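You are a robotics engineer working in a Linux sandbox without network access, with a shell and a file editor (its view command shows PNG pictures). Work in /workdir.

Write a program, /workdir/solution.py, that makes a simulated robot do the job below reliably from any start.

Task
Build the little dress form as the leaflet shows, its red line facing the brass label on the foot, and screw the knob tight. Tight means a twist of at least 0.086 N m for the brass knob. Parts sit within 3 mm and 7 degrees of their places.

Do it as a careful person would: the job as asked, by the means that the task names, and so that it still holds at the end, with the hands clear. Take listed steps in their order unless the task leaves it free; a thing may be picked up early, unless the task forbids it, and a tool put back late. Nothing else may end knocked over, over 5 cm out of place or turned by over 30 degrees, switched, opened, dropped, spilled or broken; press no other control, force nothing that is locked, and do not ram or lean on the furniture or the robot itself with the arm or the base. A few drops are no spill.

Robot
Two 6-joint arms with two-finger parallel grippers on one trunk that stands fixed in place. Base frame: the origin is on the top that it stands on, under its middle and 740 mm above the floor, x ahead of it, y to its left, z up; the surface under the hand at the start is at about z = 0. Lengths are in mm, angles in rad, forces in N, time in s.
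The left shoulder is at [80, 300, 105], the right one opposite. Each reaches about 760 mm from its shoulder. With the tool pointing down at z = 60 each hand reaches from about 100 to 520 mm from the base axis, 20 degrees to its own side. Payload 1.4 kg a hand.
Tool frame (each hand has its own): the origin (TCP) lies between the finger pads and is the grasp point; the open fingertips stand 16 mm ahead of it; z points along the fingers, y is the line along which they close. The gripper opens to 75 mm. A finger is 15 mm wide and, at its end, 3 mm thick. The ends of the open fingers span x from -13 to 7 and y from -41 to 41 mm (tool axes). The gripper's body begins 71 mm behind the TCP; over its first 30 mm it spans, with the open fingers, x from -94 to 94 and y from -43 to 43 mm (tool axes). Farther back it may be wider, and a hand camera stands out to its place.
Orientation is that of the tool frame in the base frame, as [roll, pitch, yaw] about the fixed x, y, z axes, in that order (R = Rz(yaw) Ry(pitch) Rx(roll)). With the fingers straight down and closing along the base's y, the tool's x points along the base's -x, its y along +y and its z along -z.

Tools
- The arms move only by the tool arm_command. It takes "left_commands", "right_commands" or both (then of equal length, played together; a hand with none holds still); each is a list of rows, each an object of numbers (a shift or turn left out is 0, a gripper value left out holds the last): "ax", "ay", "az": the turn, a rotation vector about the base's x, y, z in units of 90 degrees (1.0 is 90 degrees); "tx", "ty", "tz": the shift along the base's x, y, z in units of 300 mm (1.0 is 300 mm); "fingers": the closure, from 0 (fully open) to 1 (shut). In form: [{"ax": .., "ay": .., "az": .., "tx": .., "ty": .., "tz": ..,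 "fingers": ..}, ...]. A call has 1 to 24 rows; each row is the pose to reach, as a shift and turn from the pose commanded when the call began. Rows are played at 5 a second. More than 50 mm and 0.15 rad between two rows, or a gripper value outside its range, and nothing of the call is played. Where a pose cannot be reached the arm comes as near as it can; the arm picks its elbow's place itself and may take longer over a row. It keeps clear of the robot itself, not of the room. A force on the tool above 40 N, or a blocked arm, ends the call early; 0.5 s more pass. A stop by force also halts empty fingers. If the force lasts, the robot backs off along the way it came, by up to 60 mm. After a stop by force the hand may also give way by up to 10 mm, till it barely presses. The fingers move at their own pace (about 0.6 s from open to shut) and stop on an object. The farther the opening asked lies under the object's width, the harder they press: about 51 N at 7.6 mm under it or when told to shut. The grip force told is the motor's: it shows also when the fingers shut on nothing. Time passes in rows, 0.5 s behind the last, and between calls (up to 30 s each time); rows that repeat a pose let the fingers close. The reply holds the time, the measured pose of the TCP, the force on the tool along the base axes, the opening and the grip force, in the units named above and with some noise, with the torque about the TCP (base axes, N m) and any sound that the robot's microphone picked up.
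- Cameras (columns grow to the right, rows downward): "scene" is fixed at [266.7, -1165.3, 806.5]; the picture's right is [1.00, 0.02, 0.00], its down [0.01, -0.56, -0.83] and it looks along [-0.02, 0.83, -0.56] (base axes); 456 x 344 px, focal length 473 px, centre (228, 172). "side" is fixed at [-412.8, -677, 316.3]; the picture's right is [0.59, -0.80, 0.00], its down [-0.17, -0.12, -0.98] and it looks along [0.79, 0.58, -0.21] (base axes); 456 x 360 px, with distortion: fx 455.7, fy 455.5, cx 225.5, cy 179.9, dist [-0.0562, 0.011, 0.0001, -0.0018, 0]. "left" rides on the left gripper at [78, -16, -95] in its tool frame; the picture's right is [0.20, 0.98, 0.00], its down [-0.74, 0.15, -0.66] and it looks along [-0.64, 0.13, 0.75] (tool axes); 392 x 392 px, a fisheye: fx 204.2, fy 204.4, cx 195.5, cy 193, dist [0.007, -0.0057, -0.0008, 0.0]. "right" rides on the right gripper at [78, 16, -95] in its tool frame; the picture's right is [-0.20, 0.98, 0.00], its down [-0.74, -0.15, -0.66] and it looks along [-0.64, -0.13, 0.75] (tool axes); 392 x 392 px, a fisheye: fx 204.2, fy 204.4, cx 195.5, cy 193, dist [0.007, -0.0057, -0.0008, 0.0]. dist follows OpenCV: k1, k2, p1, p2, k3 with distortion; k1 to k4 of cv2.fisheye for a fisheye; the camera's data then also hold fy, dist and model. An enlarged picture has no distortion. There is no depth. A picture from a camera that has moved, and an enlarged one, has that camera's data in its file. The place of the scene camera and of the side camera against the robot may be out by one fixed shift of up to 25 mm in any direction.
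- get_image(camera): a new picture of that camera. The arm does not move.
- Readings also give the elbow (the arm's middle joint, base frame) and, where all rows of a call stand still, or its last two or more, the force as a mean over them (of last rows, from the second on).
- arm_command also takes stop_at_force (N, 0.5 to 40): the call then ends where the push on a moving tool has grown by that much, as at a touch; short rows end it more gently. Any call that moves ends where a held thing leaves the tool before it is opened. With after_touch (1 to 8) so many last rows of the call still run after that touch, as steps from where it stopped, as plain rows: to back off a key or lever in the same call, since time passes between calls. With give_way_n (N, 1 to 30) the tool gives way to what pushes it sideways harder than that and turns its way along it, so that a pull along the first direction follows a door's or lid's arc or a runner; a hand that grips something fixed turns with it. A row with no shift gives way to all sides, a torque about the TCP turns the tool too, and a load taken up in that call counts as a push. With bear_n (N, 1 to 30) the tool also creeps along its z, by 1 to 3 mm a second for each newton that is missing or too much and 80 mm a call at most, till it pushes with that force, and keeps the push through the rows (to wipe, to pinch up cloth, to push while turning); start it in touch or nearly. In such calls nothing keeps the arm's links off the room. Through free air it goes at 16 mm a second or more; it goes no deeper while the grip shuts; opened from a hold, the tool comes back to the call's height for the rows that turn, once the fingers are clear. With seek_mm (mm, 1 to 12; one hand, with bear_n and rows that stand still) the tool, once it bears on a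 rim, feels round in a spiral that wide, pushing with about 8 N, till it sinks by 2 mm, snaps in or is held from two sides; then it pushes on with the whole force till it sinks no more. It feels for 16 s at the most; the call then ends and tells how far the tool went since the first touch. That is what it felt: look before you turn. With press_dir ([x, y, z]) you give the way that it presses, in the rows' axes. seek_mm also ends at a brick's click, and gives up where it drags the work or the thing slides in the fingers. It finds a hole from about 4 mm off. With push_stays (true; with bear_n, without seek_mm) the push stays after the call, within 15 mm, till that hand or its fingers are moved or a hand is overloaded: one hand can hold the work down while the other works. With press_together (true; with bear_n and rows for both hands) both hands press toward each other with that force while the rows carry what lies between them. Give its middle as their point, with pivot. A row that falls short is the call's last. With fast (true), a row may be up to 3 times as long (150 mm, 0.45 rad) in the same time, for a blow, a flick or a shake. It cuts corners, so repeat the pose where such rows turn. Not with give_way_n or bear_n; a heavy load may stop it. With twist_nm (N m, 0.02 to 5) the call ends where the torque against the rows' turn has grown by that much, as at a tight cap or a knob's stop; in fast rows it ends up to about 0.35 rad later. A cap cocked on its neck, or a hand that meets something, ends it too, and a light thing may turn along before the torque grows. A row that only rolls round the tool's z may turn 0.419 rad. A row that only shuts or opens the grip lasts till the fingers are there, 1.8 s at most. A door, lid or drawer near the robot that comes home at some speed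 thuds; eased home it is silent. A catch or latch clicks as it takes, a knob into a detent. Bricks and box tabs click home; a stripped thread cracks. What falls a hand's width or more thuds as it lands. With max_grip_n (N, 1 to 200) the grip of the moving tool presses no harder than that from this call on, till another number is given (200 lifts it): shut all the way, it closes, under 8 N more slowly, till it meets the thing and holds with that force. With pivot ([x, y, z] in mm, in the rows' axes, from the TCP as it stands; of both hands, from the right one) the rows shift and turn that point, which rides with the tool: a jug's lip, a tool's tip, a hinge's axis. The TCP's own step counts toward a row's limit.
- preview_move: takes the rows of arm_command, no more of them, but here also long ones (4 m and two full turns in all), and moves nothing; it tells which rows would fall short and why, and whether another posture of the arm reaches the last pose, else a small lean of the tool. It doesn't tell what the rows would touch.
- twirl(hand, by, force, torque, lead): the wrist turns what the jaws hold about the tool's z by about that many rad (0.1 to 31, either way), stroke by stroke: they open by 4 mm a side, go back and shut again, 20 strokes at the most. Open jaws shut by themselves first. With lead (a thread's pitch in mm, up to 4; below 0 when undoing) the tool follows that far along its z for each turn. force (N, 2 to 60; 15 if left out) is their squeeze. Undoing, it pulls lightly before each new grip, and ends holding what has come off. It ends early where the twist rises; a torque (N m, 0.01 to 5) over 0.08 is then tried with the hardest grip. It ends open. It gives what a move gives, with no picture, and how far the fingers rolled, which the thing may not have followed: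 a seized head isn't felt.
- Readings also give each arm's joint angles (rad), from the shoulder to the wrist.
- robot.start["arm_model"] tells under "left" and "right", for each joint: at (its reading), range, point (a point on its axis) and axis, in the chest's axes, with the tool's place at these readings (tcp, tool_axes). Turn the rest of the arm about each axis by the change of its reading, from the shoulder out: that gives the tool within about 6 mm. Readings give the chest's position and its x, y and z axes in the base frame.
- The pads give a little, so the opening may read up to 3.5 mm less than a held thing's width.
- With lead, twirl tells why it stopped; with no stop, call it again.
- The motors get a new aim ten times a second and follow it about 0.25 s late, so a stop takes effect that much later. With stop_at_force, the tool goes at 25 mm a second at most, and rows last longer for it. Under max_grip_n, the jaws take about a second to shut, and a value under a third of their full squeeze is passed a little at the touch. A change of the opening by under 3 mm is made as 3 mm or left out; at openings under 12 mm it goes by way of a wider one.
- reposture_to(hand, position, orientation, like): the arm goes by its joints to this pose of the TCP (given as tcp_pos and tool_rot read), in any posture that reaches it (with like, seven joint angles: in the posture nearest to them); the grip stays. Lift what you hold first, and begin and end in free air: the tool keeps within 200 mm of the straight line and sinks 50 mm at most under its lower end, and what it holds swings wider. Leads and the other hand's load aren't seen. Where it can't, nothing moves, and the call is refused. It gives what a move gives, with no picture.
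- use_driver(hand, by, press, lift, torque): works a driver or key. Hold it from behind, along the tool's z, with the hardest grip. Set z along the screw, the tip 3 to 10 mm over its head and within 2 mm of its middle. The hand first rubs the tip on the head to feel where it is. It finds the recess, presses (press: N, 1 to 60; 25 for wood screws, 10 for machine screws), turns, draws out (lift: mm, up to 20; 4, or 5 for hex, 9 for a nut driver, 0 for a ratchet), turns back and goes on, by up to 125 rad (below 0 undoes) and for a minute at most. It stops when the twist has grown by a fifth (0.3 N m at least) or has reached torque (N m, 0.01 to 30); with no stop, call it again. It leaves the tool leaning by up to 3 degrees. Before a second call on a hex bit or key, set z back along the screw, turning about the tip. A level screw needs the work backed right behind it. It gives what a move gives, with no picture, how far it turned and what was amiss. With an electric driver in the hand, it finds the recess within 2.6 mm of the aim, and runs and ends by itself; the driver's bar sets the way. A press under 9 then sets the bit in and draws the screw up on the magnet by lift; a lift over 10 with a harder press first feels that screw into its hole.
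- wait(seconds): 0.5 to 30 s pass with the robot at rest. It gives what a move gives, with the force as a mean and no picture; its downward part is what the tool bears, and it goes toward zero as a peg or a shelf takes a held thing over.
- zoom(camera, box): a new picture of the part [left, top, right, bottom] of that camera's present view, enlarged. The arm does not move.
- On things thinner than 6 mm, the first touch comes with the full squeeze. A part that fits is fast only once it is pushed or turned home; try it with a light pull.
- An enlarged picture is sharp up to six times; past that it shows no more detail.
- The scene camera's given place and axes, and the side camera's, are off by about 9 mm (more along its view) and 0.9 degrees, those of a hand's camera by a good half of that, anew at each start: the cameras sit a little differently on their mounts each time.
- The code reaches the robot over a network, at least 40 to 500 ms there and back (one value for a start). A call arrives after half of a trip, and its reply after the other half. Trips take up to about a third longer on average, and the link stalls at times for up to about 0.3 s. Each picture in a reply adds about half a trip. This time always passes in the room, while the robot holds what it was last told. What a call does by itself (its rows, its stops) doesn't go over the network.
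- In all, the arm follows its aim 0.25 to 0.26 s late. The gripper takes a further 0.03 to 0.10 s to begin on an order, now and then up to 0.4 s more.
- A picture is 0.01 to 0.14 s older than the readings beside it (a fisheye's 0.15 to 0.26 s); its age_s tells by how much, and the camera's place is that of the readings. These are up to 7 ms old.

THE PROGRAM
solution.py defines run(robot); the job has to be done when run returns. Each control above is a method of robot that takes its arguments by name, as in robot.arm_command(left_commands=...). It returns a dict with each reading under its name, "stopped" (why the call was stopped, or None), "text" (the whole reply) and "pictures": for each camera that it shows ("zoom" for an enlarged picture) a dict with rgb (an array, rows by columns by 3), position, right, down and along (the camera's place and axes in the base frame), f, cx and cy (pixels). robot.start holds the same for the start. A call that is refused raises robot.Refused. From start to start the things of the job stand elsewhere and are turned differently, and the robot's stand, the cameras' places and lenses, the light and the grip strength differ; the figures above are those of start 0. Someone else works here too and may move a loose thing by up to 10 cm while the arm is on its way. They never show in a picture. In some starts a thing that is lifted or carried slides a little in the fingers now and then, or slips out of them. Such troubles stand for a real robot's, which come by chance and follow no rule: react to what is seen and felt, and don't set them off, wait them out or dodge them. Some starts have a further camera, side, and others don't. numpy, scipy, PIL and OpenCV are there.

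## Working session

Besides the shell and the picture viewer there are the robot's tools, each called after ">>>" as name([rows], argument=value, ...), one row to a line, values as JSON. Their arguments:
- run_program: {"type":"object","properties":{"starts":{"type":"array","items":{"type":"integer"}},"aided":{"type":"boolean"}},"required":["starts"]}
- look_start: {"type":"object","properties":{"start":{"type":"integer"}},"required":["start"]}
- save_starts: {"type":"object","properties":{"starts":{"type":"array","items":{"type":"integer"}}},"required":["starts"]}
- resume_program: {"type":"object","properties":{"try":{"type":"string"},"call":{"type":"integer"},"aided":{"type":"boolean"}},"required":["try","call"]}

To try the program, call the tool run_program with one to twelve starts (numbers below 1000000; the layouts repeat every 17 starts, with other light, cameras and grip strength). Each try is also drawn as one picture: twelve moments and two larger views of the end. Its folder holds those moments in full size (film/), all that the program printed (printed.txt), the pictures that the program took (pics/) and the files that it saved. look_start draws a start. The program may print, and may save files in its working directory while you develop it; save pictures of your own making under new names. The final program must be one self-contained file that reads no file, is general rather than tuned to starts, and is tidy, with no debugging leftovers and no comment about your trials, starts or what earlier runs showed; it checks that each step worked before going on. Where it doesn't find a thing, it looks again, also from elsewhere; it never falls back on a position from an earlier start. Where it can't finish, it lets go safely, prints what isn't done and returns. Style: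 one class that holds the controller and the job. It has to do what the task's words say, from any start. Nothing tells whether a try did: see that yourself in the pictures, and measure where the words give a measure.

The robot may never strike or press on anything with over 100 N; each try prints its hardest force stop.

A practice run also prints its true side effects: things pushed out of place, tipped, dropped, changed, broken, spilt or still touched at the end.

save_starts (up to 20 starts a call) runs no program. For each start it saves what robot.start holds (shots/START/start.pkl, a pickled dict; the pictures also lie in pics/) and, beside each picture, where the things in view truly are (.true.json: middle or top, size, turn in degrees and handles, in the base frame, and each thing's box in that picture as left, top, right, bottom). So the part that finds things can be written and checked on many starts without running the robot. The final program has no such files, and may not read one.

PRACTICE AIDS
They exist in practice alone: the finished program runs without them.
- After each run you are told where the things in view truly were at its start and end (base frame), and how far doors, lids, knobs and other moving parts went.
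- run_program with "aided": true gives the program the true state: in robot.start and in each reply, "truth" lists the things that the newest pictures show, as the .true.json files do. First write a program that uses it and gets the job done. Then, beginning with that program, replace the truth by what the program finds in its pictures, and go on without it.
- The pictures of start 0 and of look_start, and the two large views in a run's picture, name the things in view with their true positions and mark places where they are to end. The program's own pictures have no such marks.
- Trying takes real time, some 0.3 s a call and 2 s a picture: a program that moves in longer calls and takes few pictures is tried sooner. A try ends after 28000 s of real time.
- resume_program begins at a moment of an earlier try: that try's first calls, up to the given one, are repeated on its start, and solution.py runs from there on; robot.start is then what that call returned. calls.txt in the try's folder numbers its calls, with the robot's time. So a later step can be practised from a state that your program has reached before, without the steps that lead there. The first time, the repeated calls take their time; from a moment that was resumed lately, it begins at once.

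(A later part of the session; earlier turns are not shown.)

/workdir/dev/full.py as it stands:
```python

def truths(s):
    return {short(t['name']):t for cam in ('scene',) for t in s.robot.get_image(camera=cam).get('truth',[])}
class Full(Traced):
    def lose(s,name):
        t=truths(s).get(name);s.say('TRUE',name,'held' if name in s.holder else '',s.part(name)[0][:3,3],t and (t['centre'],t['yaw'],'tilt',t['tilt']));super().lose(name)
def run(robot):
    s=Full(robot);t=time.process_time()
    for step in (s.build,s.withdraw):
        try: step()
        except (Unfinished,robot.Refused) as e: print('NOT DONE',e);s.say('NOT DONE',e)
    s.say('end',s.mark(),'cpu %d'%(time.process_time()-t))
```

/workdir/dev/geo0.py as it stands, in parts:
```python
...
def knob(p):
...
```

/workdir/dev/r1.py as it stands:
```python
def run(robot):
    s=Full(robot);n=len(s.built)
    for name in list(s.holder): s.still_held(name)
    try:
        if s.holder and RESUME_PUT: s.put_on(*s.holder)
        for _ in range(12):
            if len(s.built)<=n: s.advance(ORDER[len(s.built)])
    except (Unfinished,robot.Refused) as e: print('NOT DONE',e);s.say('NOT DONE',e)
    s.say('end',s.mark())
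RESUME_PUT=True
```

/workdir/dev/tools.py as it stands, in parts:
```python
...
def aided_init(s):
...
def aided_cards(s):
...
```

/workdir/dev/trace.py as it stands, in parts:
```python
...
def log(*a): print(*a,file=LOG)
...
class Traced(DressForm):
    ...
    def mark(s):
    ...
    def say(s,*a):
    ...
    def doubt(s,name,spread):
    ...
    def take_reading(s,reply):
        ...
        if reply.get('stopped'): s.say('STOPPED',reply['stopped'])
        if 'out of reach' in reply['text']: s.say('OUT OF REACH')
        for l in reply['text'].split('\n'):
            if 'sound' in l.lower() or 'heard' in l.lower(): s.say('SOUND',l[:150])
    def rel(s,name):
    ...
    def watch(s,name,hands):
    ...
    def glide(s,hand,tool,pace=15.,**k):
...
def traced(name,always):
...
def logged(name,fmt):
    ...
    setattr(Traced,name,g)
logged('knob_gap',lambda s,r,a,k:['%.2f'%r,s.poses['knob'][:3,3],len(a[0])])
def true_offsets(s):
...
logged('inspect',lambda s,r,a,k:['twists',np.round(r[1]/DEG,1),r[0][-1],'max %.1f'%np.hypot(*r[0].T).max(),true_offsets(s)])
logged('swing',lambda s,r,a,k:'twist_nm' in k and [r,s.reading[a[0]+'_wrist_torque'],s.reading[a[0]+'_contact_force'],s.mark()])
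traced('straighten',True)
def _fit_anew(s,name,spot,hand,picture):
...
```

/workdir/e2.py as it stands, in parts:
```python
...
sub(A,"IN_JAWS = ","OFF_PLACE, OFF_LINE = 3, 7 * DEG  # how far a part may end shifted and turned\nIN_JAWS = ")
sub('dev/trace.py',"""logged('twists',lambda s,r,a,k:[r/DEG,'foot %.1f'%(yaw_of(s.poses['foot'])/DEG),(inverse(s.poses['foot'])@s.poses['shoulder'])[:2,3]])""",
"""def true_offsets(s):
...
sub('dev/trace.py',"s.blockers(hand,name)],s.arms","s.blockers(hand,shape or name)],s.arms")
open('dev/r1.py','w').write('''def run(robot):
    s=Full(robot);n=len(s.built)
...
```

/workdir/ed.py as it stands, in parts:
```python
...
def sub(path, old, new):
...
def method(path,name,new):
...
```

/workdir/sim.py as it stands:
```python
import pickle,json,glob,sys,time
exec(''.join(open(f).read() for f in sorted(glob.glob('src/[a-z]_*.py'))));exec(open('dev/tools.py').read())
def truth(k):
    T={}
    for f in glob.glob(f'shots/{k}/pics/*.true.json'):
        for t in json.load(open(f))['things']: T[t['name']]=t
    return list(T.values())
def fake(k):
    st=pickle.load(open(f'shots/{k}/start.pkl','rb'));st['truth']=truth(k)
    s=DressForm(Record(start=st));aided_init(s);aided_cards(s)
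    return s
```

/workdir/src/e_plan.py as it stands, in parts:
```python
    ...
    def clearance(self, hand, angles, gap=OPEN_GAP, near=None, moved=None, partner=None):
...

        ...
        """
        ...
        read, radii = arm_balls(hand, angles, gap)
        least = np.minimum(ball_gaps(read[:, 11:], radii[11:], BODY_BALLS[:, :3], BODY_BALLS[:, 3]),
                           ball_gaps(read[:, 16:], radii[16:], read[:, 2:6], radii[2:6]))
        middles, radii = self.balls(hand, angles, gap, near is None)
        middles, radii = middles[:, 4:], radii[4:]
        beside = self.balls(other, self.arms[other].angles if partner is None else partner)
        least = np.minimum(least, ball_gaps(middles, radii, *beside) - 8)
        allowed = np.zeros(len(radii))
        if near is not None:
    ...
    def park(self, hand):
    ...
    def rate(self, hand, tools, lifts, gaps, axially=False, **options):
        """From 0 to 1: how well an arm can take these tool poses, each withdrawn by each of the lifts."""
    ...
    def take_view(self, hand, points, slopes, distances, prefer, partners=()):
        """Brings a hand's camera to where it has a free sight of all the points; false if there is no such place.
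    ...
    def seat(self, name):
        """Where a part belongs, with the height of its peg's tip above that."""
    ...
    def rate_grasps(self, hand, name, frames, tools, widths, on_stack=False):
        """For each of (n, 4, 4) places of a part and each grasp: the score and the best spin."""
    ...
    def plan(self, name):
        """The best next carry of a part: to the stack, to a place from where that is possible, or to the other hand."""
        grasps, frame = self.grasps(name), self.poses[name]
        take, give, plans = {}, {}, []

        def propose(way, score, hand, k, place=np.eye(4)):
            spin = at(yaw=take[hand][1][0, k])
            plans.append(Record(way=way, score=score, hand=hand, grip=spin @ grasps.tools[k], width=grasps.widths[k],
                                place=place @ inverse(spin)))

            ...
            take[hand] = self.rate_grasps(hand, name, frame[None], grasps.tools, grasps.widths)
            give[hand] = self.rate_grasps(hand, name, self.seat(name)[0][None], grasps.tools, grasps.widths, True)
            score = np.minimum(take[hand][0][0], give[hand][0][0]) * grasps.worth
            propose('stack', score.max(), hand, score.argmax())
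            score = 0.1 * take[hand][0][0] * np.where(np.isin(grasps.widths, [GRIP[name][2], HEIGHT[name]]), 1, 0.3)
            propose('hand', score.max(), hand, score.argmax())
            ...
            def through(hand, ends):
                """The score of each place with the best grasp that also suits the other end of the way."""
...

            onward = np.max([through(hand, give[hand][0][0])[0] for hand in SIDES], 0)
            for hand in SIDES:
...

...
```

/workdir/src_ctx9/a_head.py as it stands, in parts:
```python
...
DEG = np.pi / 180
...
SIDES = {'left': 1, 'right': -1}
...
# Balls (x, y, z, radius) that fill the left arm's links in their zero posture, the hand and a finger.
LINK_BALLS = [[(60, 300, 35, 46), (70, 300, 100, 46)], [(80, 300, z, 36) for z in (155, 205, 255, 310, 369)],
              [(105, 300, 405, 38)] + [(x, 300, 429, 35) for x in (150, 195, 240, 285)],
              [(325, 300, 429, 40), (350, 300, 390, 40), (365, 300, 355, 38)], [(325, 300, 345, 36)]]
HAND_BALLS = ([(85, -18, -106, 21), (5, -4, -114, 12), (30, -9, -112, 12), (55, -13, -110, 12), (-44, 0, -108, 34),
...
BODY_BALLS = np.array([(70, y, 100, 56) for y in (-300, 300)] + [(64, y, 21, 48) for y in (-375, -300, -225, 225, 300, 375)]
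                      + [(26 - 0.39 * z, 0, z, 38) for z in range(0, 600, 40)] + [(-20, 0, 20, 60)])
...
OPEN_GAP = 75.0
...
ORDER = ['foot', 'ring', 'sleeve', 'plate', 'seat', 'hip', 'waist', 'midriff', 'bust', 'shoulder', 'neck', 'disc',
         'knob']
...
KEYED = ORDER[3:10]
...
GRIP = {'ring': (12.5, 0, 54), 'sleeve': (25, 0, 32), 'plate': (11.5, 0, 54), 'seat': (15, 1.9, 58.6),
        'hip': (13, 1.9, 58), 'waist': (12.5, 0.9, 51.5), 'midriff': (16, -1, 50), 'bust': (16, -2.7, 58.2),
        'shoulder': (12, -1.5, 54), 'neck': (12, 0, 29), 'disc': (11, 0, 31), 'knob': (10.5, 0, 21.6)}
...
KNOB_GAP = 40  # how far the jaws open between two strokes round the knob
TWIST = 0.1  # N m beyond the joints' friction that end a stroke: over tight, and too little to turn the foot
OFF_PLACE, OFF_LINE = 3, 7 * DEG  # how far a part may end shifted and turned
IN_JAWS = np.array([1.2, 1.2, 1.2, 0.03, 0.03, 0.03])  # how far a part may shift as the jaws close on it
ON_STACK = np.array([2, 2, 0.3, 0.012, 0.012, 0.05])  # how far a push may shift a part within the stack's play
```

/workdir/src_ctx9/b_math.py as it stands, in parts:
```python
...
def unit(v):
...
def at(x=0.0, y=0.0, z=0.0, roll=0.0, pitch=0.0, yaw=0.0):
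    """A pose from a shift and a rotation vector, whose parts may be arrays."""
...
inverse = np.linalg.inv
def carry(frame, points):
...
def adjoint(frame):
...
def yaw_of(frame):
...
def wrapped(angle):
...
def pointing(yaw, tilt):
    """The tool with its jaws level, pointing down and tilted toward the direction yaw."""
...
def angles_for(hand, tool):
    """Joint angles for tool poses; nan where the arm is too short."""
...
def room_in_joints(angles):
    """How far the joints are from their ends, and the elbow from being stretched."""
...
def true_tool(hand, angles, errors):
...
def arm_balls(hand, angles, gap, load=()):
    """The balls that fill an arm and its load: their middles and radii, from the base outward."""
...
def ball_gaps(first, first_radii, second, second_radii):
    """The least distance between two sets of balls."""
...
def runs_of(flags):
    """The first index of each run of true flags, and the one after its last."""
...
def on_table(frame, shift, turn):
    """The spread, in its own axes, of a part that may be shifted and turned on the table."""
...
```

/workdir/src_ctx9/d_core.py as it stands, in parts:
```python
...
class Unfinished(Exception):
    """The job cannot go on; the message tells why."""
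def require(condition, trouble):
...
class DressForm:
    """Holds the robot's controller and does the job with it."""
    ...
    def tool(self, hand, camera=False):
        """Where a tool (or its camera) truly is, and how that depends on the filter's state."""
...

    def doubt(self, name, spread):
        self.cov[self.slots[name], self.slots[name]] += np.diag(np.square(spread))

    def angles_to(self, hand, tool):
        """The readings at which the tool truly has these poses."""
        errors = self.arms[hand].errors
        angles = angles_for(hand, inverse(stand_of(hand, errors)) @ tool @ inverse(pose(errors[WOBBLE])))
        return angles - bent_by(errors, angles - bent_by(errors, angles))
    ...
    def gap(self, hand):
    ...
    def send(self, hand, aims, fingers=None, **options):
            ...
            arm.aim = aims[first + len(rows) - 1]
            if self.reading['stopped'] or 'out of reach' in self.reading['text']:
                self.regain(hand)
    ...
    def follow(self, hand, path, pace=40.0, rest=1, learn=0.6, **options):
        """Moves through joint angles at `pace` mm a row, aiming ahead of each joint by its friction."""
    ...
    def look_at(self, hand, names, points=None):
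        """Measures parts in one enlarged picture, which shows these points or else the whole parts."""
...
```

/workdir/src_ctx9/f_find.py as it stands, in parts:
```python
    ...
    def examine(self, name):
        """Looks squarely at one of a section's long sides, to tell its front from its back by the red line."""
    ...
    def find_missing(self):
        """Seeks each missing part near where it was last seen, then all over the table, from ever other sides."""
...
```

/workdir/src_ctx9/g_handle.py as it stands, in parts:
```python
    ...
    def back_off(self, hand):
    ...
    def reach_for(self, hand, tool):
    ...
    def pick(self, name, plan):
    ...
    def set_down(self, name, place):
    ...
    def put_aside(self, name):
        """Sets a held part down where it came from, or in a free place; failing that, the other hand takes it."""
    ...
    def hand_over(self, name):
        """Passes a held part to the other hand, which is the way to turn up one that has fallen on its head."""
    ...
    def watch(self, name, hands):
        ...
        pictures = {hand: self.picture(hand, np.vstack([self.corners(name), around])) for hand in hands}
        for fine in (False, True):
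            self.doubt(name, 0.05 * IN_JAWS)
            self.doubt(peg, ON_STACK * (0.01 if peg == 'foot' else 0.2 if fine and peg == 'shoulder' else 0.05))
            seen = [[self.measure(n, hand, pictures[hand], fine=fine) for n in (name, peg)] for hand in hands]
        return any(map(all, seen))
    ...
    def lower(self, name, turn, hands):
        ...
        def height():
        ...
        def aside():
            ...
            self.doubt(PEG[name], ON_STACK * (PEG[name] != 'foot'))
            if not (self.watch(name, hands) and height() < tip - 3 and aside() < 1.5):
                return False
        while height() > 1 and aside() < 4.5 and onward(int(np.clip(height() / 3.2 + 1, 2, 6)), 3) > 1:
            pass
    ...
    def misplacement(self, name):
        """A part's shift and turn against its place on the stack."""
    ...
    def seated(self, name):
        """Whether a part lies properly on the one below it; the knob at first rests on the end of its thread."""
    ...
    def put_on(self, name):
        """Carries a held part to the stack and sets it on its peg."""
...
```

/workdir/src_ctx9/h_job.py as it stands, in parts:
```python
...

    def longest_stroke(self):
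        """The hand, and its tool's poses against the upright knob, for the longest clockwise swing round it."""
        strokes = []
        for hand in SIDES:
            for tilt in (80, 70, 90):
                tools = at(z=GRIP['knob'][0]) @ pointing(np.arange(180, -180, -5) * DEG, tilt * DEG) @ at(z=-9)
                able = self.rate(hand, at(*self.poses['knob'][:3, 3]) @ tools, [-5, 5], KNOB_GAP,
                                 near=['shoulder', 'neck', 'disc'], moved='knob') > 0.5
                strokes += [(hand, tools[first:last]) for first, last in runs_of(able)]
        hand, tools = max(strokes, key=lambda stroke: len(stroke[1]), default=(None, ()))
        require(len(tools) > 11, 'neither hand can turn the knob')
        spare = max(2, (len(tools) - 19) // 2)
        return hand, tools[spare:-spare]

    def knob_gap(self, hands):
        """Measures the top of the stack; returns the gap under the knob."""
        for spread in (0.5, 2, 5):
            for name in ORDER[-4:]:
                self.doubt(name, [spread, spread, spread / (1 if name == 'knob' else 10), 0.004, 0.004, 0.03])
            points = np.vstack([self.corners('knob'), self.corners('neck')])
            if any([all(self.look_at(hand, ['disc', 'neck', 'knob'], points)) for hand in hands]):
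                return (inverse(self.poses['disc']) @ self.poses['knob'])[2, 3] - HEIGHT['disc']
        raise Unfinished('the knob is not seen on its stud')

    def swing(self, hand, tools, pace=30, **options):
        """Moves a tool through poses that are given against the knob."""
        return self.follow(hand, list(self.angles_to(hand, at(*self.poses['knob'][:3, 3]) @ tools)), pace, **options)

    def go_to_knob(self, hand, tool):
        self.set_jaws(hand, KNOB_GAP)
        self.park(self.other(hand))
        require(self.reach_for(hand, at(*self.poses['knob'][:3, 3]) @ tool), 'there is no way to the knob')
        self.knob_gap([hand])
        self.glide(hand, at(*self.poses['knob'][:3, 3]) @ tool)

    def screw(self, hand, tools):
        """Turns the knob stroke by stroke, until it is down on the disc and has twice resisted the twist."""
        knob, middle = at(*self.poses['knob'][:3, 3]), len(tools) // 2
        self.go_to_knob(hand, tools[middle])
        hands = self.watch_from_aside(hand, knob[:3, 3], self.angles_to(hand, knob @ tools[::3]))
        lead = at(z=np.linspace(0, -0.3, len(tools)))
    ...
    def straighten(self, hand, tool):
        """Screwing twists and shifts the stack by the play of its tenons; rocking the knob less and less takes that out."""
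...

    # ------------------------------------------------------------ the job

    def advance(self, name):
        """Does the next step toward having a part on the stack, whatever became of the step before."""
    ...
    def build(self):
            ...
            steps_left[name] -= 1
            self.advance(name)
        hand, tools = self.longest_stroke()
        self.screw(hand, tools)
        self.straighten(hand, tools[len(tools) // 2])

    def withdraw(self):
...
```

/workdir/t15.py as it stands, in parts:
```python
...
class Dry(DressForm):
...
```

```bash
cd /workdir && cat ed.py && cat > e11.py <<'EOF'
from ed import *
sub(A,"""[(80, 300, z, 36) for z in (155, 205, 255, 310, 369)],
              [(105, 300, 405, 38)] + [(x, 300, 429, 35) for x in (150, 195, 240, 285)],
              [(325, 300, 429, 40), (350, 300, 390, 40), (365, 300, 355, 38)], [(325, 300, 345, 36)]]""",
"""
              [(80, 300, z, 36) for z in (155, 205, 255, 310)] + [(80, 300, 369, 46)],
              [(105, 300, 405, 48)] + [(x, 300, 429, 35) for x in (150, 195, 240, 285)],
              [(325, 300, 429, 40), (350, 300, 390, 40), (365, 300, 355, 44)], [(325, 300, 345, 36)]]""")
sub(A,"(70, 300, 100, 46)], \n","(70, 300, 100, 46)],\n")
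sub(A,"TWIST = 0.1  # N m beyond the joints' friction that end a stroke: over tight, and too little to turn the foot",
"TWIST = 0.11  # N m beyond the joints' friction that end the screwing: over tight, and too little to turn the foot\nKNOB_GRIP = 13  # how high the jaws hold the mounted knob, well clear of the disc\nELBOW_ROOM = 98  # how near the foot's middle a part may lie without the stack getting in the hand's way")
sub(A,"ON_STACK =","IN_JOINT = np.array([0.7, 0.7, 0.05, 0.004, 0.004, 0.05])  # the play of a section on its tenon\nON_STACK =")
method(D,'doubt','''    def doubt(self, name, spread):
        """Allows for a shift of a part, which takes along those that are built on it."""
        root = np.zeros((len(self.cov), 6))
        for moved in self.built[self.built.index(name):] if name in self.built else [name]:
            root[self.slots[moved]] = adjoint(inverse(self.poses[moved]) @ self.poses[name]) * spread
        self.cov += root @ root.T
''')
sub(D,"if self.reading['stopped'] or 'out of reach' in self.reading['text']:","if self.reading['stopped'] or any(words in self.reading['text'] for words in ('out of reach', 'leant on')):")
method(E,'balls','''    def true_angles(self, hand, angles):
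        """The angles that the joints truly have at these readings."""
        true = angles_for(hand, true_tool(hand, angles, self.arms[hand].errors))
        return np.where(np.isnan(true), angles, true)

    def balls(self, hand, angles, gap=OPEN_GAP, loaded=True):
        """Where the balls of an arm, and of what it holds, truly are at these readings."""
        load = [np.c_[carry(self.poses[name], balls[:, :3]), balls[:, 3]] for name, holder in self.holder.items()
                if holder == hand and loaded for balls in map(filling, self.shapes[name])]
        return arm_balls(hand, self.true_angles(hand, angles), gap, load)
''')
sub(E,"""        least = np.minimum(ball_gaps(read[:, 11:], radii[11:], BODY_BALLS[:, :3], BODY_BALLS[:, 3]),
                           ball_gaps(read[:, 16:], radii[16:], read[:, 2:6], radii[2:6]))
""","""        least = np.min([ball_gaps(read[:, 11:], radii[11:], BODY_BALLS[:, :3], BODY_BALLS[:, 3]),
                        ball_gaps(read[:, 16:], radii[16:], read[:, 2:6], radii[2:6]),
                        200 * (0.45 - np.abs(self.true_angles(hand, angles) - angles).max(-1))], 0)
""")
sub(E,"""        least = np.minimum(least, ball_gaps(middles, radii, *beside) - 8)
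""","""        least = np.min([least, ball_gaps(middles, radii, *beside) - 8,
                        ball_gaps(middles, radii, BODY_BALLS[:, :3], BODY_BALLS[:, 3])], 0)
""")
sub(E,'''        """The best next carry of a part: to the stack, to a place from where that is possible, or to the other hand."""
        grasps, frame = self.grasps(name), self.poses[name]
''','''        """The best next carry of a part: to the stack, to a place from where that is possible, or to the other hand.

        A part whose turn has not come can only go to a free place.
        """
        grasps, frame, due = self.grasps(name), self.poses[name], name == ORDER[len(self.built)]
''')
sub(E,"""            give[hand] = self.rate_grasps(hand, name, self.seat(name)[0][None], grasps.tools, grasps.widths, True)
            score = np.minimum(take[hand][0][0], give[hand][0][0]) * grasps.worth
""","""            give[hand] = due * self.rate_grasps(hand, name, self.seat(name)[0][None], grasps.tools, grasps.widths, True)[0][0]
            score = np.minimum(take[hand][0][0], give[hand]) * grasps.worth
""")
sub(E,"score = 0.1 * take[hand][0][0]","score = 0.1 * due * take[hand][0][0]")
sub(E,"onward = np.max([through(hand, give[hand][0][0])[0] for hand in SIDES], 0)","onward = np.max([through(hand, give[hand])[0] for hand in SIDES], 0) if due else 1")
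sub(G,"""        for fine in (False, True):
            self.doubt(name, 0.05 * IN_JAWS)
""","""        seen = []
        for fine in (False, True):
            self.doubt(name, 0.05 * IN_JAWS)
""")
sub(G,"            seen = [[self.measure(n, hand, pictures[hand], fine=fine)","            seen += [[self.measure(n, hand, pictures[hand], fine=fine)")
sub(G,"""            if not (self.watch(name, hands) and height() < tip - 3 and aside() < 1.5):
                return False
""","""            seen = self.watch(name, hands)
            threaded = name == 'knob' and height() < tip - 2.5 and aside() < 2  # lifting it would lift the shoulder
            if not (threaded or seen and height() < tip - 3 and aside() < 1.5):
                return False
""")
s=open(H).read()
a=s.index("    def longest_stroke");b=s.index("    # ------------------------------------------------------------ the job")
s=s[:a]+'''    def longest_stroke(self):
        """The hand, and its tool's poses against the upright knob, for the longest clockwise swing round it."""
        strokes = []
        for hand in SIDES:
            for tilt in (80, 70, 90):
                tools = at(z=KNOB_GRIP) @ pointing(np.arange(180, -180, -5) * DEG, tilt * DEG) @ at(z=-9)
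                able = self.rate(hand, self.at_knob(tools), [-5, 5], KNOB_GAP, near=ORDER[-4:-1], moved='knob') > 0.5
                strokes += [(hand, tools[first:last]) for first, last in runs_of(able)]
        hand, tools = max(strokes, key=lambda stroke: len(stroke[1]), default=(None, ()))
        require(len(tools) > 11, 'neither hand can turn the knob')
        spare = max(2, (len(tools) - 19) // 2)
        return hand, tools[spare:-spare]

    def at_knob(self, tools):
        return at(*self.poses['knob'][:3, 3]) @ tools

    def swing(self, hand, tools, pace=30, **options):
        """Moves a tool through poses that are given against the knob."""
        return self.follow(hand, list(self.angles_to(hand, self.at_knob(tools))), pace, **options)

    def knob_gap(self, hand):
        """Measures the top of the stack; returns the gap under the knob, which is infinite if it is not seen."""
        for spread in (0.5, 2, 5):
            self.doubt('shoulder', [spread, spread, spread / 10, 0.004, 0.004, 0.03])
            for name in ORDER[-3:]:
                self.doubt(name, [0.2, 0.2, spread / (1 if name == 'knob' else 10), 0.002, 0.002, 0])
            if all(self.look_at(hand, ORDER[-3:])[1:]):
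                return self.misplacement('knob')[2] - self.misplacement('disc')[2]
        return np.inf

    def go_to_knob(self, hand, tool):
        self.set_jaws(hand, KNOB_GAP)
        return (self.reach_for(hand, self.at_knob(tool)) and self.knob_gap(hand) < 10
                and self.glide(hand, self.at_knob(tool)))

    def grip_knob(self, hand, tool, force):
        """Centres the jaws on the knob and closes them; they open again if they meet anything else."""
        for _ in range(5):
            if not (self.knob_gap(hand) < 10 and self.swing(hand, tool[None], 4)):
                return False
            if np.linalg.norm((self.tool(hand)[0] - self.at_knob(tool))[:3, 3]) < 2:
                self.set_jaws(hand, 0, force)
                if abs(self.gap(hand) - GRIP['knob'][2]) < 2.5:
                    return True
                self.set_jaws(hand, KNOB_GAP)
        return False

    def screw(self, hand, tools):
        """Turns the knob stroke by stroke; true once it is down on the disc and resists the twist."""
        torques, resisted, middle = [0.05] * 5, 0, len(tools) // 2
        for _ in range(900 // len(tools)):
            if not (self.swing(hand, tools[middle::-1], 45) and self.grip_knob(hand, tools[0], 30)):
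                return False
            for reached in range(2, len(tools), 2):
                turned = self.swing(hand, at(z=-reached / 72) @ tools[reached - 1:reached + 1], learn=0.3)
                torques.append(self.reading[hand + '_wrist_torque'][2])
                tight = turned and min(torques[-2:]) > np.median(torques) + TWIST
                if tight or not turned:
                    reached = max(0, reached - 3)  # takes the strain off the arm and the stack
                    self.swing(hand, tools[reached:reached + 3][::-1], learn=0)
                    break
            self.set_jaws(hand, KNOB_GAP)
            resisted += tight * (3 if self.knob_gap(hand) < 1.2 else 1)
            self.swing(hand, tools[np.linspace(reached, middle, 5).astype(int)], 45)
            if resisted >= 3:
                return True
        return False

    def inspect(self):
        """Measures the whole stack from two sides; returns each keyed part's shift and turn against the foot."""
        foot, sights = self.poses['foot'], []
        points = (foot @ at(z=[10, 120, 230]))[:, :3, 3]

        def shows_turns(toward):
            x, y = unit(toward[:, :2] @ foot[:2, :2]).T
            return (np.abs(x * y) * 2 + (y < -0.4) - np.abs(toward[:, 2] - 0.35) + toward @ whim
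                    - sum(3 * (toward @ sight) ** 2 for sight in sights))

        for attempt, hand in enumerate(list(SIDES) * 4):
            whim = 0.3 * (attempt // 2) * self.random.normal(size=3)
            if len(sights) < 2 and self.take_view(hand, points, (5, 50), (220, 420), shows_turns):
                if not sights:
                    self.doubt('foot', on_table(foot, 1, 0.04))
                    self.doubt('plate', [0, 0, 0.3, 0.02, 0.02, 0])
                    for name in KEYED:
                        self.doubt(name, IN_JOINT)
                seen = sum((self.look_at(hand, names) for names in (['foot'], KEYED[:3], KEYED[3:5], KEYED[5:])), [])
                if seen[0] and seen.count(True) >= len(KEYED):
                    sights.append(unit(self.tool(hand, True)[0][:3, 3] - points[1]))
            self.park(hand)
        require(sights, 'the stack cannot be seen for its check')
        frames = inverse(self.poses['foot']) @ [self.poses[name] for name in KEYED]
        return frames[:, :2, 3], wrapped(2 * yaw_of(frames)) / 2

    def rock(self, hand, tool, shift, turn):
        """Screwing shifts and twists the stack by the play of its tenons; rocking it less and less takes that out."""
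        if not self.grip_knob(hand, tool, 10):
            return
        centred = at(*self.poses['foot'][:2, :2] @ -shift)
        stops = np.array([turn, 13 * DEG, -9 * DEG, 4.5 * DEG, 0]) - turn
        for first, last in zip(stops, stops[1:]):
            self.swing(hand, centred @ at(yaw=np.linspace(first, last, 8)[1:]) @ tool, learn=0)
        self.set_jaws(hand, KNOB_GAP)
        self.swing(hand, centred @ at(yaw=np.linspace(stops[-1], 0, 5)) @ tool)

    def finish(self):
        """Screws the knob tight and brings the sections in line, with a check of the stack before and after each."""
        tight = False
        for allowed in np.linspace(0.5, 0.95, 12):
            for hand in SIDES:
                self.park(hand)
            shifts, turns = self.inspect()
            if tight and max(np.hypot(*shifts.T).max() / OFF_PLACE, np.abs(turns).max() / OFF_LINE) < allowed:
                return
            hand, tools = self.longest_stroke()
            if self.go_to_knob(hand, tools[len(tools) // 2]):
                if tight:
                    self.rock(hand, tools[len(tools) // 2], shifts[-1], turns[-1])
                else:
                    tight = self.screw(hand, tools)
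                self.back_off(hand)
        raise Unfinished('the sections are not in line' if tight else 'the knob does not get tight')

'''+s[b:]
open(H,'w').write(s)
method(H,'advance','''    def advance(self, name, make_room):
        """Does the next step toward having a part on the stack, whatever became of the step before."""
        self.find_missing()
        if self.holder:
            return self.put_aside(*self.holder)
        if self.seated(name):
            return self.built.append(name)
        if name in self.unread:
            return self.examine(name)
        crowding = [later for later in ORDER[len(self.built) + 1:] if make_room
                    and np.hypot(*(self.poses[later] - self.poses['foot'])[:2, 3]) < ELBOW_ROOM]
        plan = next(filter(None, map(self.plan, crowding + [name])), None)
        require(plan, f'neither hand can bring the {name} to the stack')
        if not self.pick(plan.name, plan):
            return
        if plan.way == 'stack':
            self.put_on(name)
        elif plan.way == 'table':
            self.set_down(plan.name, plan.place)
        else:
            self.hand_over(name)
''')
sub(E,"""Record(way=way, score=score, hand=hand, grip=spin @ grasps.tools[k], width=grasps.widths[k],
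                                place=place @ inverse(spin)))""","""Record(name=name, way=way, score=score, hand=hand, grip=spin @ grasps.tools[k],
                                width=grasps.widths[k], place=place @ inverse(spin)))""")
sub(H,"""            self.advance(name)
        hand, tools = self.longest_stroke()
        self.screw(hand, tools)
        self.straighten(hand, tools[len(tools) // 2])
""","""            self.advance(name, steps_left[name] > 18)
        self.finish()
""")
sub('dev/trace.py',"logged('knob_gap',lambda s,r,a,k:['%.2f'%r,s.poses['knob'][:3,3],len(a[0])])","logged('knob_gap',lambda s,r,a,k:['%.2f'%r,s.poses['knob'][:3,3],(s.tool(a[0])[0]@at(z=9)-s.poses['knob'])[:3,3]])")
sub('dev/trace.py',"""logged('swing',lambda s,r,a,k:'twist_nm' in k and [r,s.reading[a[0]+'_wrist_torque'],s.reading[a[0]+'_contact_force'],s.mark()])
traced('straighten',True)""","""def _swing(s,hand,tools,pace=30,**k):
    r=DressForm.swing(s,hand,tools,pace,**k)
    if k.get('learn')==0.3: s.tq=s.tq+['%d'%(s.reading[hand+'_wrist_torque'][2]*100)+'!'*(not r)];s.ff=s.reading[hand+'_contact_force']
    elif s.tq: s.say('stroke',' '.join(s.tq),'F',s.ff);s.tq=[]
    return r
Traced.swing=_swing;Traced.tq=[]
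traced('rock',True);traced('finish',True);traced('grip_knob',False);traced('go_to_knob',False)""")
sub('dev/trace.py',"        if 'out of reach' in reply['text']: s.say('OUT OF REACH')\n","        if 'out of reach' in reply['text']: s.say('OUT OF REACH')\n        if 'leant' in reply['text']: s.say('LEANT')\n")
sub('dev/r1.py',"s.advance(ORDER[len(s.built)])","s.advance(ORDER[len(s.built)],True)")
EOF
PYTHONPATH=. python e11.py && cat t15.py && grep -rh -o ".\{80\}leant.\{100\}" runs/05*/* 2>/dev/null | head -3
```

```text
import re
def sub(path, old, new):
    t=open(path).read(); assert t.count(old)==1,(path,old,t.count(old)); open(path,'w').write(t.replace(old,new))
def method(path,name,new):
    t=open(path).read()
    m=re.search(r'    def %s\(.*?(?=\n    def |\n    @static|\n    # ---|\Z)'%name,t,re.S);assert m,name
    open(path,'w').write(t[:m.start()]+(new.strip('\n')+'\n' if new else '')+t[m.end()+(not new):])
A,B,C,D,E,F,G,H='src/a_head.py src/b_math.py src/c_shape.py src/d_core.py src/e_plan.py src/f_find.py src/g_handle.py src/h_job.py'.split()
import sys
exec(open('sim.py').read())
class Dry(DressForm):
    def send(s,hand,aims,fingers=None,**o):
        arm=s.arms[hand];arm.aim=aims[-1];arm.angles=aims[-1]-np.where(arm.heading>0,arm.lag[1],arm.lag[0]);s.calls+=1
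        if 'twist_nm' in o:
            s.strokes+=1;s.reading[hand+'_wrist_torque']=[0,0,0.3*(s.strokes>5)]
        return True
    def regain(s,hand): a=s.arms[hand];a.aim=a.goal=a.angles
    def press(s,hand,direction,rows,force):
        a=s.arms[hand];d=min(rows*3,6 if rows==2 and force==2 else 99)
        n=[n for n in s.holder if s.holder[n]==hand]
        if n and direction is not DOWN: d=min(d,(inverse(s.seat(n[0])[0])@s.part(n[0])[0])[2,3]+.1)
        if rows==2 and force==2: d=5
        if direction is DOWN: d=7.9
        q=s.angles_to(hand,at(*d*direction)@s.tool(hand)[0]);a.angles=a.goal=a.aim=q;return d
    def picture(s,hand,points=None): s.pics+=1
    def measure(s,*a,**k): return True
    def review(s,*a): return True
    def close_on(s,hand,name,width): s.reading[hand+'_finger_gap']=width-2;s.reading[hand+'_finger_force']=30;s.hold(name,hand);return True
    def close_on_felt(s,hand): return s.close_on(hand,50)
    def set_jaws(s,hand,gap,force=200): s.reading[hand+'_finger_gap']=max(gap,20 if force<100 else 0);return True
    def plan(s,name):
        p=super().plan(name);s.log.append('%s%s:%.2f'%(name[:3],'' if p is None else p.hand[0]+{'stack':'','table':'>','hand':'H'}[p.way],p.score if p else 0));return p
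    def move(s,hand,goal,pace=40.):
        r=super().move(hand,goal,pace)
        if not r and room_in_joints(goal)>.01: s.log.append('noroute-'+sys._getframe(1).f_code.co_name)
        return r
    def watch_from_aside(s,*a,**k):
        r=super().watch_from_aside(*a,**k)
        if len(r)<2: s.log.append('NOWATCH')
        else:
            u,v=[s.tool(h,True)[0][:3,3]-a[1] for h in r];s.log.append('(%d %d %d)'%(np.linalg.norm(v),np.arcsin(unit(v)[2])/DEG,np.arccos(unit(u[:2])@unit(v[:2]))/DEG))
        return r
    def inspect(s,hand): super().inspect(hand);s.tw+=1;return np.ones((7,2))*.5,np.full(7,0.2 if s.tw==1 else 0)
for k in map(int,sys.argv[1:]) if __name__=='__main__' else ():
    st=pickle.load(open(f'shots/{k}/start.pkl','rb'));st['truth']=truth(k)
    s=Dry(Record(start=st));aided_init(s);aided_cards(s);s.wall=680;s.calls=s.pics=s.strokes=s.tw=0;s.log=[];t=time.time()
    for f in (s.build,s.withdraw):
        try: f()
        except Unfinished as e: s.log.append('NOT DONE '+str(e))
    print(k,s.calls,s.pics,'%ds'%(time.time()-t),' '.join(s.log),flush=True)
```

```bash
cd /workdir && cat > e12.py <<'EOF'
from ed import *
sub('t15.py',"""        if 'twist_nm' in o:
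            s.strokes+=1;s.reading[hand+'_wrist_torque']=[0,0,0.3*(s.strokes>5)]
""","""        if len(s.built)==13:
            s.strokes+=1;s.reading[hand+'_wrist_torque']=[0,0,0.3*(s.strokes>60)]
""")
sub('t15.py',"def inspect(s,hand): super().inspect(hand);s.tw+=1;return np.ones((7,2))*.5,np.full(7,0.2 if s.tw==1 else 0)","def inspect(s): super().inspect();s.tw+=1;s.log.append('insp');return np.ones((7,2))*.5,np.full(7,0.2 if s.tw<3 else 0)")
sub('t15.py',"    def watch_from_aside","    def longest_stroke(s): h,t=super().longest_stroke();s.log.append('%s%d'%(h[0],len(t)));return h,t\n    def watch_from_aside")
sub('t15.py',"        else:\n            u,v","        elif 0:\n            u,v")
EOF
PYTHONPATH=. python e12.py && ./mk && (OMP_NUM_THREADS=1 python t15.py 0 1 2 3 4 5 6 7 > a.txt 2>&1 & OMP_NUM_THREADS=1 python t15.py 8 9 10 11 12 13 14 15 16 > b.txt 2>&1; wait; cat a.txt b.txt)
```

```text
0 310 211 18s rinr:1.00 slel:0.99 plar:0.98 seal:0.62 hipr>:0.66 hipr:0.89 wair>:0.54 wair:0.89 midr>:0.66 midr:0.89 busl>:0.69 busr:0.98 shor:0.88 necr:0.98 disl>:0.74 disr:0.98 knor:0.61 insp l19 insp l19 insp
1 312 211 20s rinl:0.99 sler:0.99 plar:0.96 seal:0.73 hipr>:0.66 hipr:0.89 wail:0.70 midr>:0.21 midr:0.97 busl>:0.68 busr:0.96 shol>:0.70 shor:0.93 necl:0.90 disl:0.97 knor>:0.58 knol:0.90 insp r19 insp r19 insp
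2 299 205 21s rinl:1.00 slel:0.99 plal:0.96 seal:0.95 hipr>:0.71 hipl:0.96 wail:0.87 midr>:0.70 midl:0.96 busl>:0.65 busl:0.88 shor>:0.70 shol:0.93 necl:0.95 disl:0.88 knol:0.58 insp r19 insp r19 insp
3 274 193 17s rinr:0.99 noroute-travel slel:0.97 plar:0.91 seal:0.82 hipr:0.86 wair:0.90 midl>:0.53 midl:0.65 busl:0.57 shor>:0.43 shol:0.51 necl:0.56 disl:0.59 knol:0.91 insp r19 insp r19 insp
4 281 199 14s rinr:0.99 slel:0.80 plar:0.91 seal:0.93 hipr>:0.68 hipl:0.91 wail:0.93 midr>:0.67 midr:0.92 busl:0.87 shol:0.67 necl:0.97 disl>:0.71 disl:0.97 knor:0.97 insp l19 insp l19 insp
5 287 199 18s rinr:0.93 sler:0.94 plal:0.92 seal:0.91 hipr>:0.70 hipl:0.96 wail:0.86 midr>:0.70 midl:0.98 busl:0.92 shor>:0.59 shol:0.75 necr:0.36 disr:0.27 knor:0.65 insp r20 insp r20 insp
6 297 202 18s rinr:1.00 sler:0.98 plar:0.99 seal:0.90 hipr:0.89 wail>:0.71 wair:0.95 noroute-travel midr:0.94 busl>:0.70 busr:0.93 shor:0.88 noroute-travel NOWATCH necl:0.54 disl>:0.46 disl:0.56 knol>:0.36 knor:0.93 insp r20 insp r20 insp
7 288 199 20s rinl:0.99 sler:0.98 plar:0.94 seal:0.89 hipr:0.94 wail:0.89 midr>:0.51 midl:0.91 busl:0.89 shol>:0.57 shor:0.72 necl:0.85 disl:0.87 knor>:0.35 knol:0.95 insp r20 insp r20 insp
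8 283 199 20s rinr:0.99 slel:0.80 plal:0.94 seal:0.90 hipl:0.95 wail>:0.68 wair:0.91 midl:0.96 busl>:0.54 busl:0.69 shol>:0.64 shol:0.86 necl:0.37 disl:0.39 knol:0.98 insp l20 insp l20 insp
9 249 181 11s rinr:0.81 slel:1.00 plar:0.89 seal:0.85 hipr:0.86 wail:0.51 midr:0.93 busr:0.91 shor:0.68 necr:0.94 disr:0.96 knol:0.82 insp l20 insp l20 insp
10 296 202 19s rinr:0.99 sler:0.98 noroute-travel noroute-travel plar:0.90 seal:0.70 hipr:0.89 wail:0.68 midr:0.66 busl>:0.54 busl:0.68 shor>:0.45 shor:0.53 necr:0.68 disl>:0.55 disr:0.70 NOWATCH knor>:0.51 knor:0.98 insp r19 insp r19 insp
11 273 193 21s rinr:0.99 slel:0.93 plar:0.90 seal:0.52 noroute-travel hipr:0.94 noroute-travel wail:0.61 midr:0.94 busl:0.89 shor>:0.69 shol:0.93 necr:0.97 disl:0.97 knol>:0.59 knor:0.93 insp l19 insp l19 insp
12 311 211 19s rinl:0.99 slel:0.99 plal:0.63 seal:0.90 hipr>:0.64 hipr:0.86 wail>:0.69 wair:0.96 midr:0.93 busl>:0.69 busr:0.94 shor>:0.71 shor:0.97 necr:0.96 disl:0.98 knor>:0.57 knol:0.95 insp l20 insp l20 insp
13 283 199 16s rinl:1.00 slel:1.00 plar:0.89 seal:0.85 hipl:0.55 wail>:0.54 wail:0.68 midl:0.66 busl:0.68 shol>:0.44 shol:0.52 necl:0.87 disl:0.68 knol>:0.45 knol:0.98 insp r20 insp r20 insp
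14 286 199 17s rinr:1.00 slel:0.99 plal:0.68 seal:0.89 hipr:0.87 wair:0.93 midr>:0.61 midr:0.80 busl>:0.54 busl:0.68 shol:0.48 necl:0.97 disl:0.97 knol>:0.58 knor:0.96 insp l19 insp l19 insp
15 286 199 15s rinr:0.99 slel:0.99 plar:0.91 seal:0.91 hipl:0.75 wair>:0.70 wail:0.93 midl:0.62 busl>:0.66 busl:0.89 shor>:0.67 shol:0.93 necl:0.97 disl:0.95 knor:0.96 insp r20 insp r20 insp
16 311 211 23s rinl:0.99 slel:0.99 plar>:0.69 plal:0.99 seal:0.93 hipr>:0.70 hipl:0.94 wair>:0.71 wail:0.95 midl:0.92 busl>:0.66 busl:0.88 shor>:0.70 shol:0.99 necl:0.95 disl:0.97 knor:0.67 insp l19 insp l19 insp
```

```bash
cd /workdir && cat > t28.py <<'EOF'
import sys
exec(open('t15.py').read().split("for k in map")[0])
class D2(Dry):
    def put_on(s,name):
        super().put_on(name)
    def lower(s,name,turn,hands):
        h=hands[0];q=s.arms[h].angles[None];read,radii=arm_balls(h,q,50);m,r=s.balls(h,q,50,False)
        s.log.append('[%s j%.2f b%d/%d self%d d%.2f]'%(name[:3],room_in_joints(q)[0],ball_gaps(read[:,11:],radii[11:],BODY_BALLS[:,:3],BODY_BALLS[:,3])[0],ball_gaps(m[:,4:],r[4:],BODY_BALLS[:,:3],BODY_BALLS[:,3])[0],ball_gaps(read[:,16:],radii[16:],read[:,2:6],radii[2:6])[0],np.abs(s.true_angles(h,q)-q).max()))
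        return super().lower(name,turn,hands)
    def finish(s): pass
for k in map(int,sys.argv[1:]):
    st=pickle.load(open(f'shots/{k}/start.pkl','rb'));st['truth']=truth(k)
    s=D2(Record(start=st));aided_init(s);aided_cards(s);s.wall=680;s.calls=s.pics=s.strokes=s.tw=0;s.log=[]
    s.build();print(k,s.poses['foot'][:2,3],' '.join(s.log[-10:]))
EOF
python t28.py 5 8 6 3 13
```

```text
5 [440. -38.] [bus j0.23 b310/67 self213 d0.01] shor>:0.59 shol:0.75 [sho j0.17 b320/68 self198 d0.01] necr:0.36 [nec j0.16 b309/67 self181 d0.01] disr:0.27 [dis j0.16 b309/66 self181 d0.01] knor:0.65 [kno j0.53 b221/60 self272 d0.01]
8 [401.   4.] [bus j0.17 b265/68 self180 d0.02] shol>:0.64 shol:0.86 [sho j0.25 b258/66 self213 d0.02] necl:0.37 [nec j0.18 b298/66 self176 d0.02] disl:0.39 [dis j0.13 b302/67 self162 d0.02] knol:0.98 [kno j0.44 b270/61 self263 d0.01]
6 [185. 157.] NOWATCH [sho j0.25 b132/68 self202 d0.02] necl:0.54 [nec j0.15 b158/55 self91 d0.04] disl>:0.46 disl:0.56 [dis j0.15 b157/55 self91 d0.04] knol>:0.36 knor:0.93 [kno j0.37 b136/63 self266 d0.02]
3 [221. 195.] [bus j0.19 b103/56 self81 d0.01] shor>:0.43 shol:0.51 [sho j0.21 b141/55 self91 d0.03] necl:0.56 [nec j0.15 b159/56 self94 d0.03] disl:0.59 [dis j0.15 b158/56 self94 d0.03] knol:0.91 [kno j0.50 b102/50 self102 d0.07]
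13 [298. 233.] shol>:0.44 shol:0.52 [sho j0.29 b156/58 self109 d0.01] necl:0.87 [nec j0.26 b173/58 self114 d0.01] disl:0.68 [dis j0.20 b180/59 self109 d0.01] knol>:0.45 knol:0.98 [kno j0.54 b113/53 self124 d0.02]
```

```bash
cd /workdir && ./mkr 52 54 908 dev/tools.py dev/trace.py dev/full.py
```

```text
(no output)
```

>>> resume_program(try="052_start54", call=908, aided=true)

```text
start 54: the program ran to its end; ended at 2396 s after 542 calls; force stops 0; side effects: none; picture: runs/058_start54/film.png
truly, at the start (base frame, mm): iron foot middle [221.0, 195.0, 42.0], turned -150.0 degrees; felt ring middle [489.0, 79.0, 9.0], turned -88.0 degrees; turned sleeve middle [468.0, 207.0, 18.0], turned 9.0 degrees; oval plate middle [223.0, 24.0, 11.0], turned 8.0 degrees; seat section middle [257.0, 469.0, 18.0], turned 86.0 degrees; hip section middle [421.0, -103.0, 19.0], turned -77.0 degrees; waist section middle [398.0, 93.0, 18.0], turned -102.0 degrees; midriff section middle [161.0, -173.0, 18.0], turned -85.0 degrees; bust section middle [379.0, 211.0, 20.0], turned -117.0 degrees; shoulder section middle [280.0, -279.0, 36.0], turned 5.0 degrees; neck section middle [552.0, 155.0, 9.0], turned 63.0 degrees; neck disc middle [305.0, 336.0, 5.0], turned -30.0 degrees; brass knob middle [308.0, 18.0, 11.0], turned 32.0 degrees; leaflet middle [665.0, 429.0, 133.0], turned -90.0 degrees; figure card middle [652.0, -71.0, 120.0], turned -96.0 degrees
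truly, at the end (base frame, mm): iron foot middle [221.0, 195.0, 42.0], turned -151.0 degrees; felt ring middle [221.0, 195.0, 29.0], turned -69.0 degrees; turned sleeve middle [221.0, 196.0, 56.0], turned 15.0 degrees; oval plate middle [221.0, 195.0, 85.0], turned 28.0 degrees; seat section middle [222.0, 193.0, 104.0], turned -152.0 degrees; hip section middle [222.0, 193.0, 131.0], turned -154.0 degrees; waist section middle [222.0, 194.0, 158.0], turned -153.0 degrees; midriff section middle [221.0, 196.0, 184.0], turned -152.0 degrees; bust section middle [220.0, 198.0, 212.0], turned -151.0 degrees; shoulder section middle [220.0, 198.0, 258.0], turned -151.0 degrees; neck section middle [222.0, 196.0, 262.0], turned 46.0 degrees; neck disc middle [222.0, 196.0, 276.0], turned -56.0 degrees; brass knob middle [221.0, 196.0, 295.0], turned 147.0 degrees
```

```bash
cd /workdir; W=170 ./lg 58 54 'stroke|inspect|rock|FAILED|STOP|LEANT|finish|screw' | tail -45; W=170 ./lg 58 54 'knob_gap|gap' | tail -22; ls runs/058_start54
```

```text
  1495 finish #908
  1506  take_view FAILED left
  1522  take_view FAILED left
  1542  inspect twists [ 0.6  0.7 -4.5 -5.8 -4.7 -2.8 -2.9] [1.11 1.61] max 2.0 true [-2.4 -0.1] max 2.4 yaws [0, 0, 0, 0, 0, 0, 1]
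  1553  screw right #935
  1586   stroke 8 6 4 3 2 4 4 1 4 F [0.8, -2.4, -3.2]
  1615   stroke 2 1 3 1 3 3 6 1 6 F [-0.4, -2.7, -0.7]
  1647   stroke 1 8 4 7 1 3 6 2 3 F [0.0, -1.7, 0.0]
  1677   stroke 6 3 2 4 1 0 6 6 5 F [0.6, -2.0, 1.2]
  1704   stroke -1 6 4 6 6 6 4 3 6 F [-0.4, -2.1, -1.1]
  1731   stroke 3 4 2 1 2 2 5 6 2 F [-1.2, -2.2, -1.2]
  1758   stroke 8 4 4 7 2 1 1 2 0 F [-0.6, -1.8, -0.1]
  1792   stroke 3 3 8 2 7 3 3 4 4 F [0.0, -1.0, 0.2]
  1819   stroke 3 3 3 8 1 4 3 1 4 F [1.4, -2.4, -1.7]
  1845   stroke 3 5 6 4 2 2 5 3 4 F [-0.5, -2.2, 0.2]
  1871   stroke 5 3 3 8 3 4 7 6 1 F [0.7, -1.8, 0.4]
  1898   stroke 5 4 8 2 7 4 3 5 3 F [0.5, -2.2, 0.1]
  1930   stroke 4 4 4 4 3 4 3 4 4 F [0.7, -1.5, -0.4]
  1961   stroke 7 4 5 1 2 8 6 5 5 F [-0.3, -1.1, 0.2]
  1989   stroke 3 5 5 1 2 5 4 5 5 F [-0.5, -2.3, -0.9]
  2016   stroke 6 0 6 5 8 8 6 9 6 F [-0.5, -1.9, 0.0]
  2042   stroke 6 1 2 4 2 1 3 1 6 F [-1.2, -1.9, -0.9]
  2069   stroke 3 3 4 6 4 5 5 4 4 F [-0.4, -2.5, -0.9]
  2096   stroke 4 7 5 3 4 1 4 3 2 F [0.3, -2.2, -1.3]
  2129   stroke -1 4 3 3 4 4 1 2 7 F [-0.9, -1.9, 0.9]
  2156   stroke 4 5 4 5 8 2 4 7 3 F [0.4, -1.6, 0.4]
  2184   stroke 6 6 4 2 4 4 4 5 5 F [1.0, -3.0, -1.1]
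  2214   stroke 5 1 6 4 3 3 5 5 5 F [-0.1, -3.4, -0.8]
  2242   stroke 7 6 5 -1 3 2 4 4 3 F [-0.4, -2.5, -2.7]
  2266   stroke 5 4 9 9 14 14 16 20 F [0.6, -1.8, -1.0]
  2280  take_view FAILED left
  2295  take_view FAILED left
  2314  inspect twists [ -3.7  -5.3  -6.7 -10.3 -11.1 -11.9 -14.4] [-0.31  1.69] max 1.7 true [-1.33  0.67] max 1.5 yaws [-3, -5, -8, -9, -11, -13, -15]
  2325  rock right #1415
  2357  take_view FAILED left
  2372  take_view FAILED left
  2392  inspect twists [-2.3 -2.2 -3.5 -2.6 -2.1 -0.7 -0.7] [-0.46  0.37] max 1.0 true [-0.58 -1.11] max 1.3 yaws [-1, -1, -3, -2, -1, 0, 0]
  2159   knob_gap 0.90 [216.58 192.94 281.39] [ 2.29 -0.9  13.94]
  2160   knob_gap 0.85 [216.24 192.51 281.34] [ 1.55 -1.46 13.7 ]
  2166   gap 21.1 27.7
  2181   knob_gap 0.67 [216.04 192.5  281.21] [-0.04 -0.36 12.09]
  2187   knob_gap 0.75 [216.56 192.76 281.23] [-0.99 -0.97 13.43]
  2189   knob_gap 0.62 [216.19 192.24 281.12] [-0.54 -0.39 15.38]
  2191   knob_gap 0.68 [216.29 192.75 281.1 ] [ 0.68  0.11 10.96]
  2196   gap 21.0 27.4
  2210   knob_gap 0.49 [216.16 192.83 280.93] [ 0.43  1.27 13.55]
  2217   knob_gap 0.48 [216.58 192.96 280.88] [-0.22 -1.25 14.8 ]
  2218   knob_gap 0.40 [216.35 192.52 280.79] [-0.05 -0.52 14.89]
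  2224   gap 21.1 27.7
  2239   knob_gap 0.55 [216.59 192.75 280.93] [ 0.52  0.64 13.68]
  2245   knob_gap 0.15 [216.77 192.84 280.56] [-0.09 -0.68 15.27]
  2247   knob_gap 0.15 [216.29 192.48 280.53] [ 0.19 -0.92 14.63]
  2252   gap 21.1 26.2
  2268   knob_gap -0.07 [216.04 191.83 280.52] [ 0.04 -0.5  14.25]
  2322  knob_gap 0.12 [216.54 192.28 280.95] [-11.26 -31.51  41.11]
  2325   knob_gap -0.09 [216.42 192.   280.81] [ 3.28  0.07 13.66]
  2327   knob_gap -0.05 [216.38 192.1  280.82] [ 2.88 -0.15 10.7 ]
  2329   knob_gap -0.17 [215.98 192.03 280.72] [ 1.61  0.28 11.01]
  2334   gap 21.4 12.7
calls.txt
film
film.png
log.txt
p247.jpg
p248.jpg
p249.jpg
p250.jpg
p251.jpg
p252.jpg
p253.jpg
p254.jpg
p255.jpg
p256.jpg
p257.jpg
p258.jpg
p259.jpg
p260.jpg
p261.jpg
p262.jpg
p263.jpg
p264.jpg
p265.jpg
p266.jpg
p267.jpg
p268.jpg
p269.jpg
p270.jpg
p271.jpg
p272.jpg
p273.jpg
p274.jpg
p275.jpg
p276.jpg
p277.jpg
p278.jpg
p279.jpg
p280.jpg
p281.jpg
p282.jpg
p283.jpg
p284.jpg
p285.jpg
p286.jpg
p287.jpg
p288.jpg
p289.jpg
p290.jpg
p291.jpg
p292.jpg
p293.jpg
p294.jpg
p295.jpg
p296.jpg
p297.jpg
p298.jpg
p299.jpg
p300.jpg
p301.jpg
p302.jpg
p303.jpg
p304.jpg
p305.jpg
p306.jpg
p307.jpg
p308.jpg
p309.jpg
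p310.jpg
p311.jpg
p312.jpg
p313.jpg
p314.jpg
p315.jpg
p316.jpg
p317.jpg
p318.jpg
p319.jpg
p320.jpg
p321.jpg
p322.jpg
p323.jpg
p324.jpg
p325.jpg
p326.jpg
p327.jpg
p328.jpg
p329.jpg
p330.jpg
p331.jpg
p332.jpg
p333.jpg
p334.jpg
p335.jpg
p336.jpg
p337.jpg
p338.jpg
p339.jpg
p340.jpg
p341.jpg
p342.jpg
p343.jpg
p344.jpg
p345.jpg
p346.jpg
p347.jpg
p348.jpg
p349.jpg
p350.jpg
p351.jpg
p352.jpg
pics
printed.txt
solution.py
state1415.pkl
state1450.pkl
state908.pkl
state935.pkl
views.pkl
```

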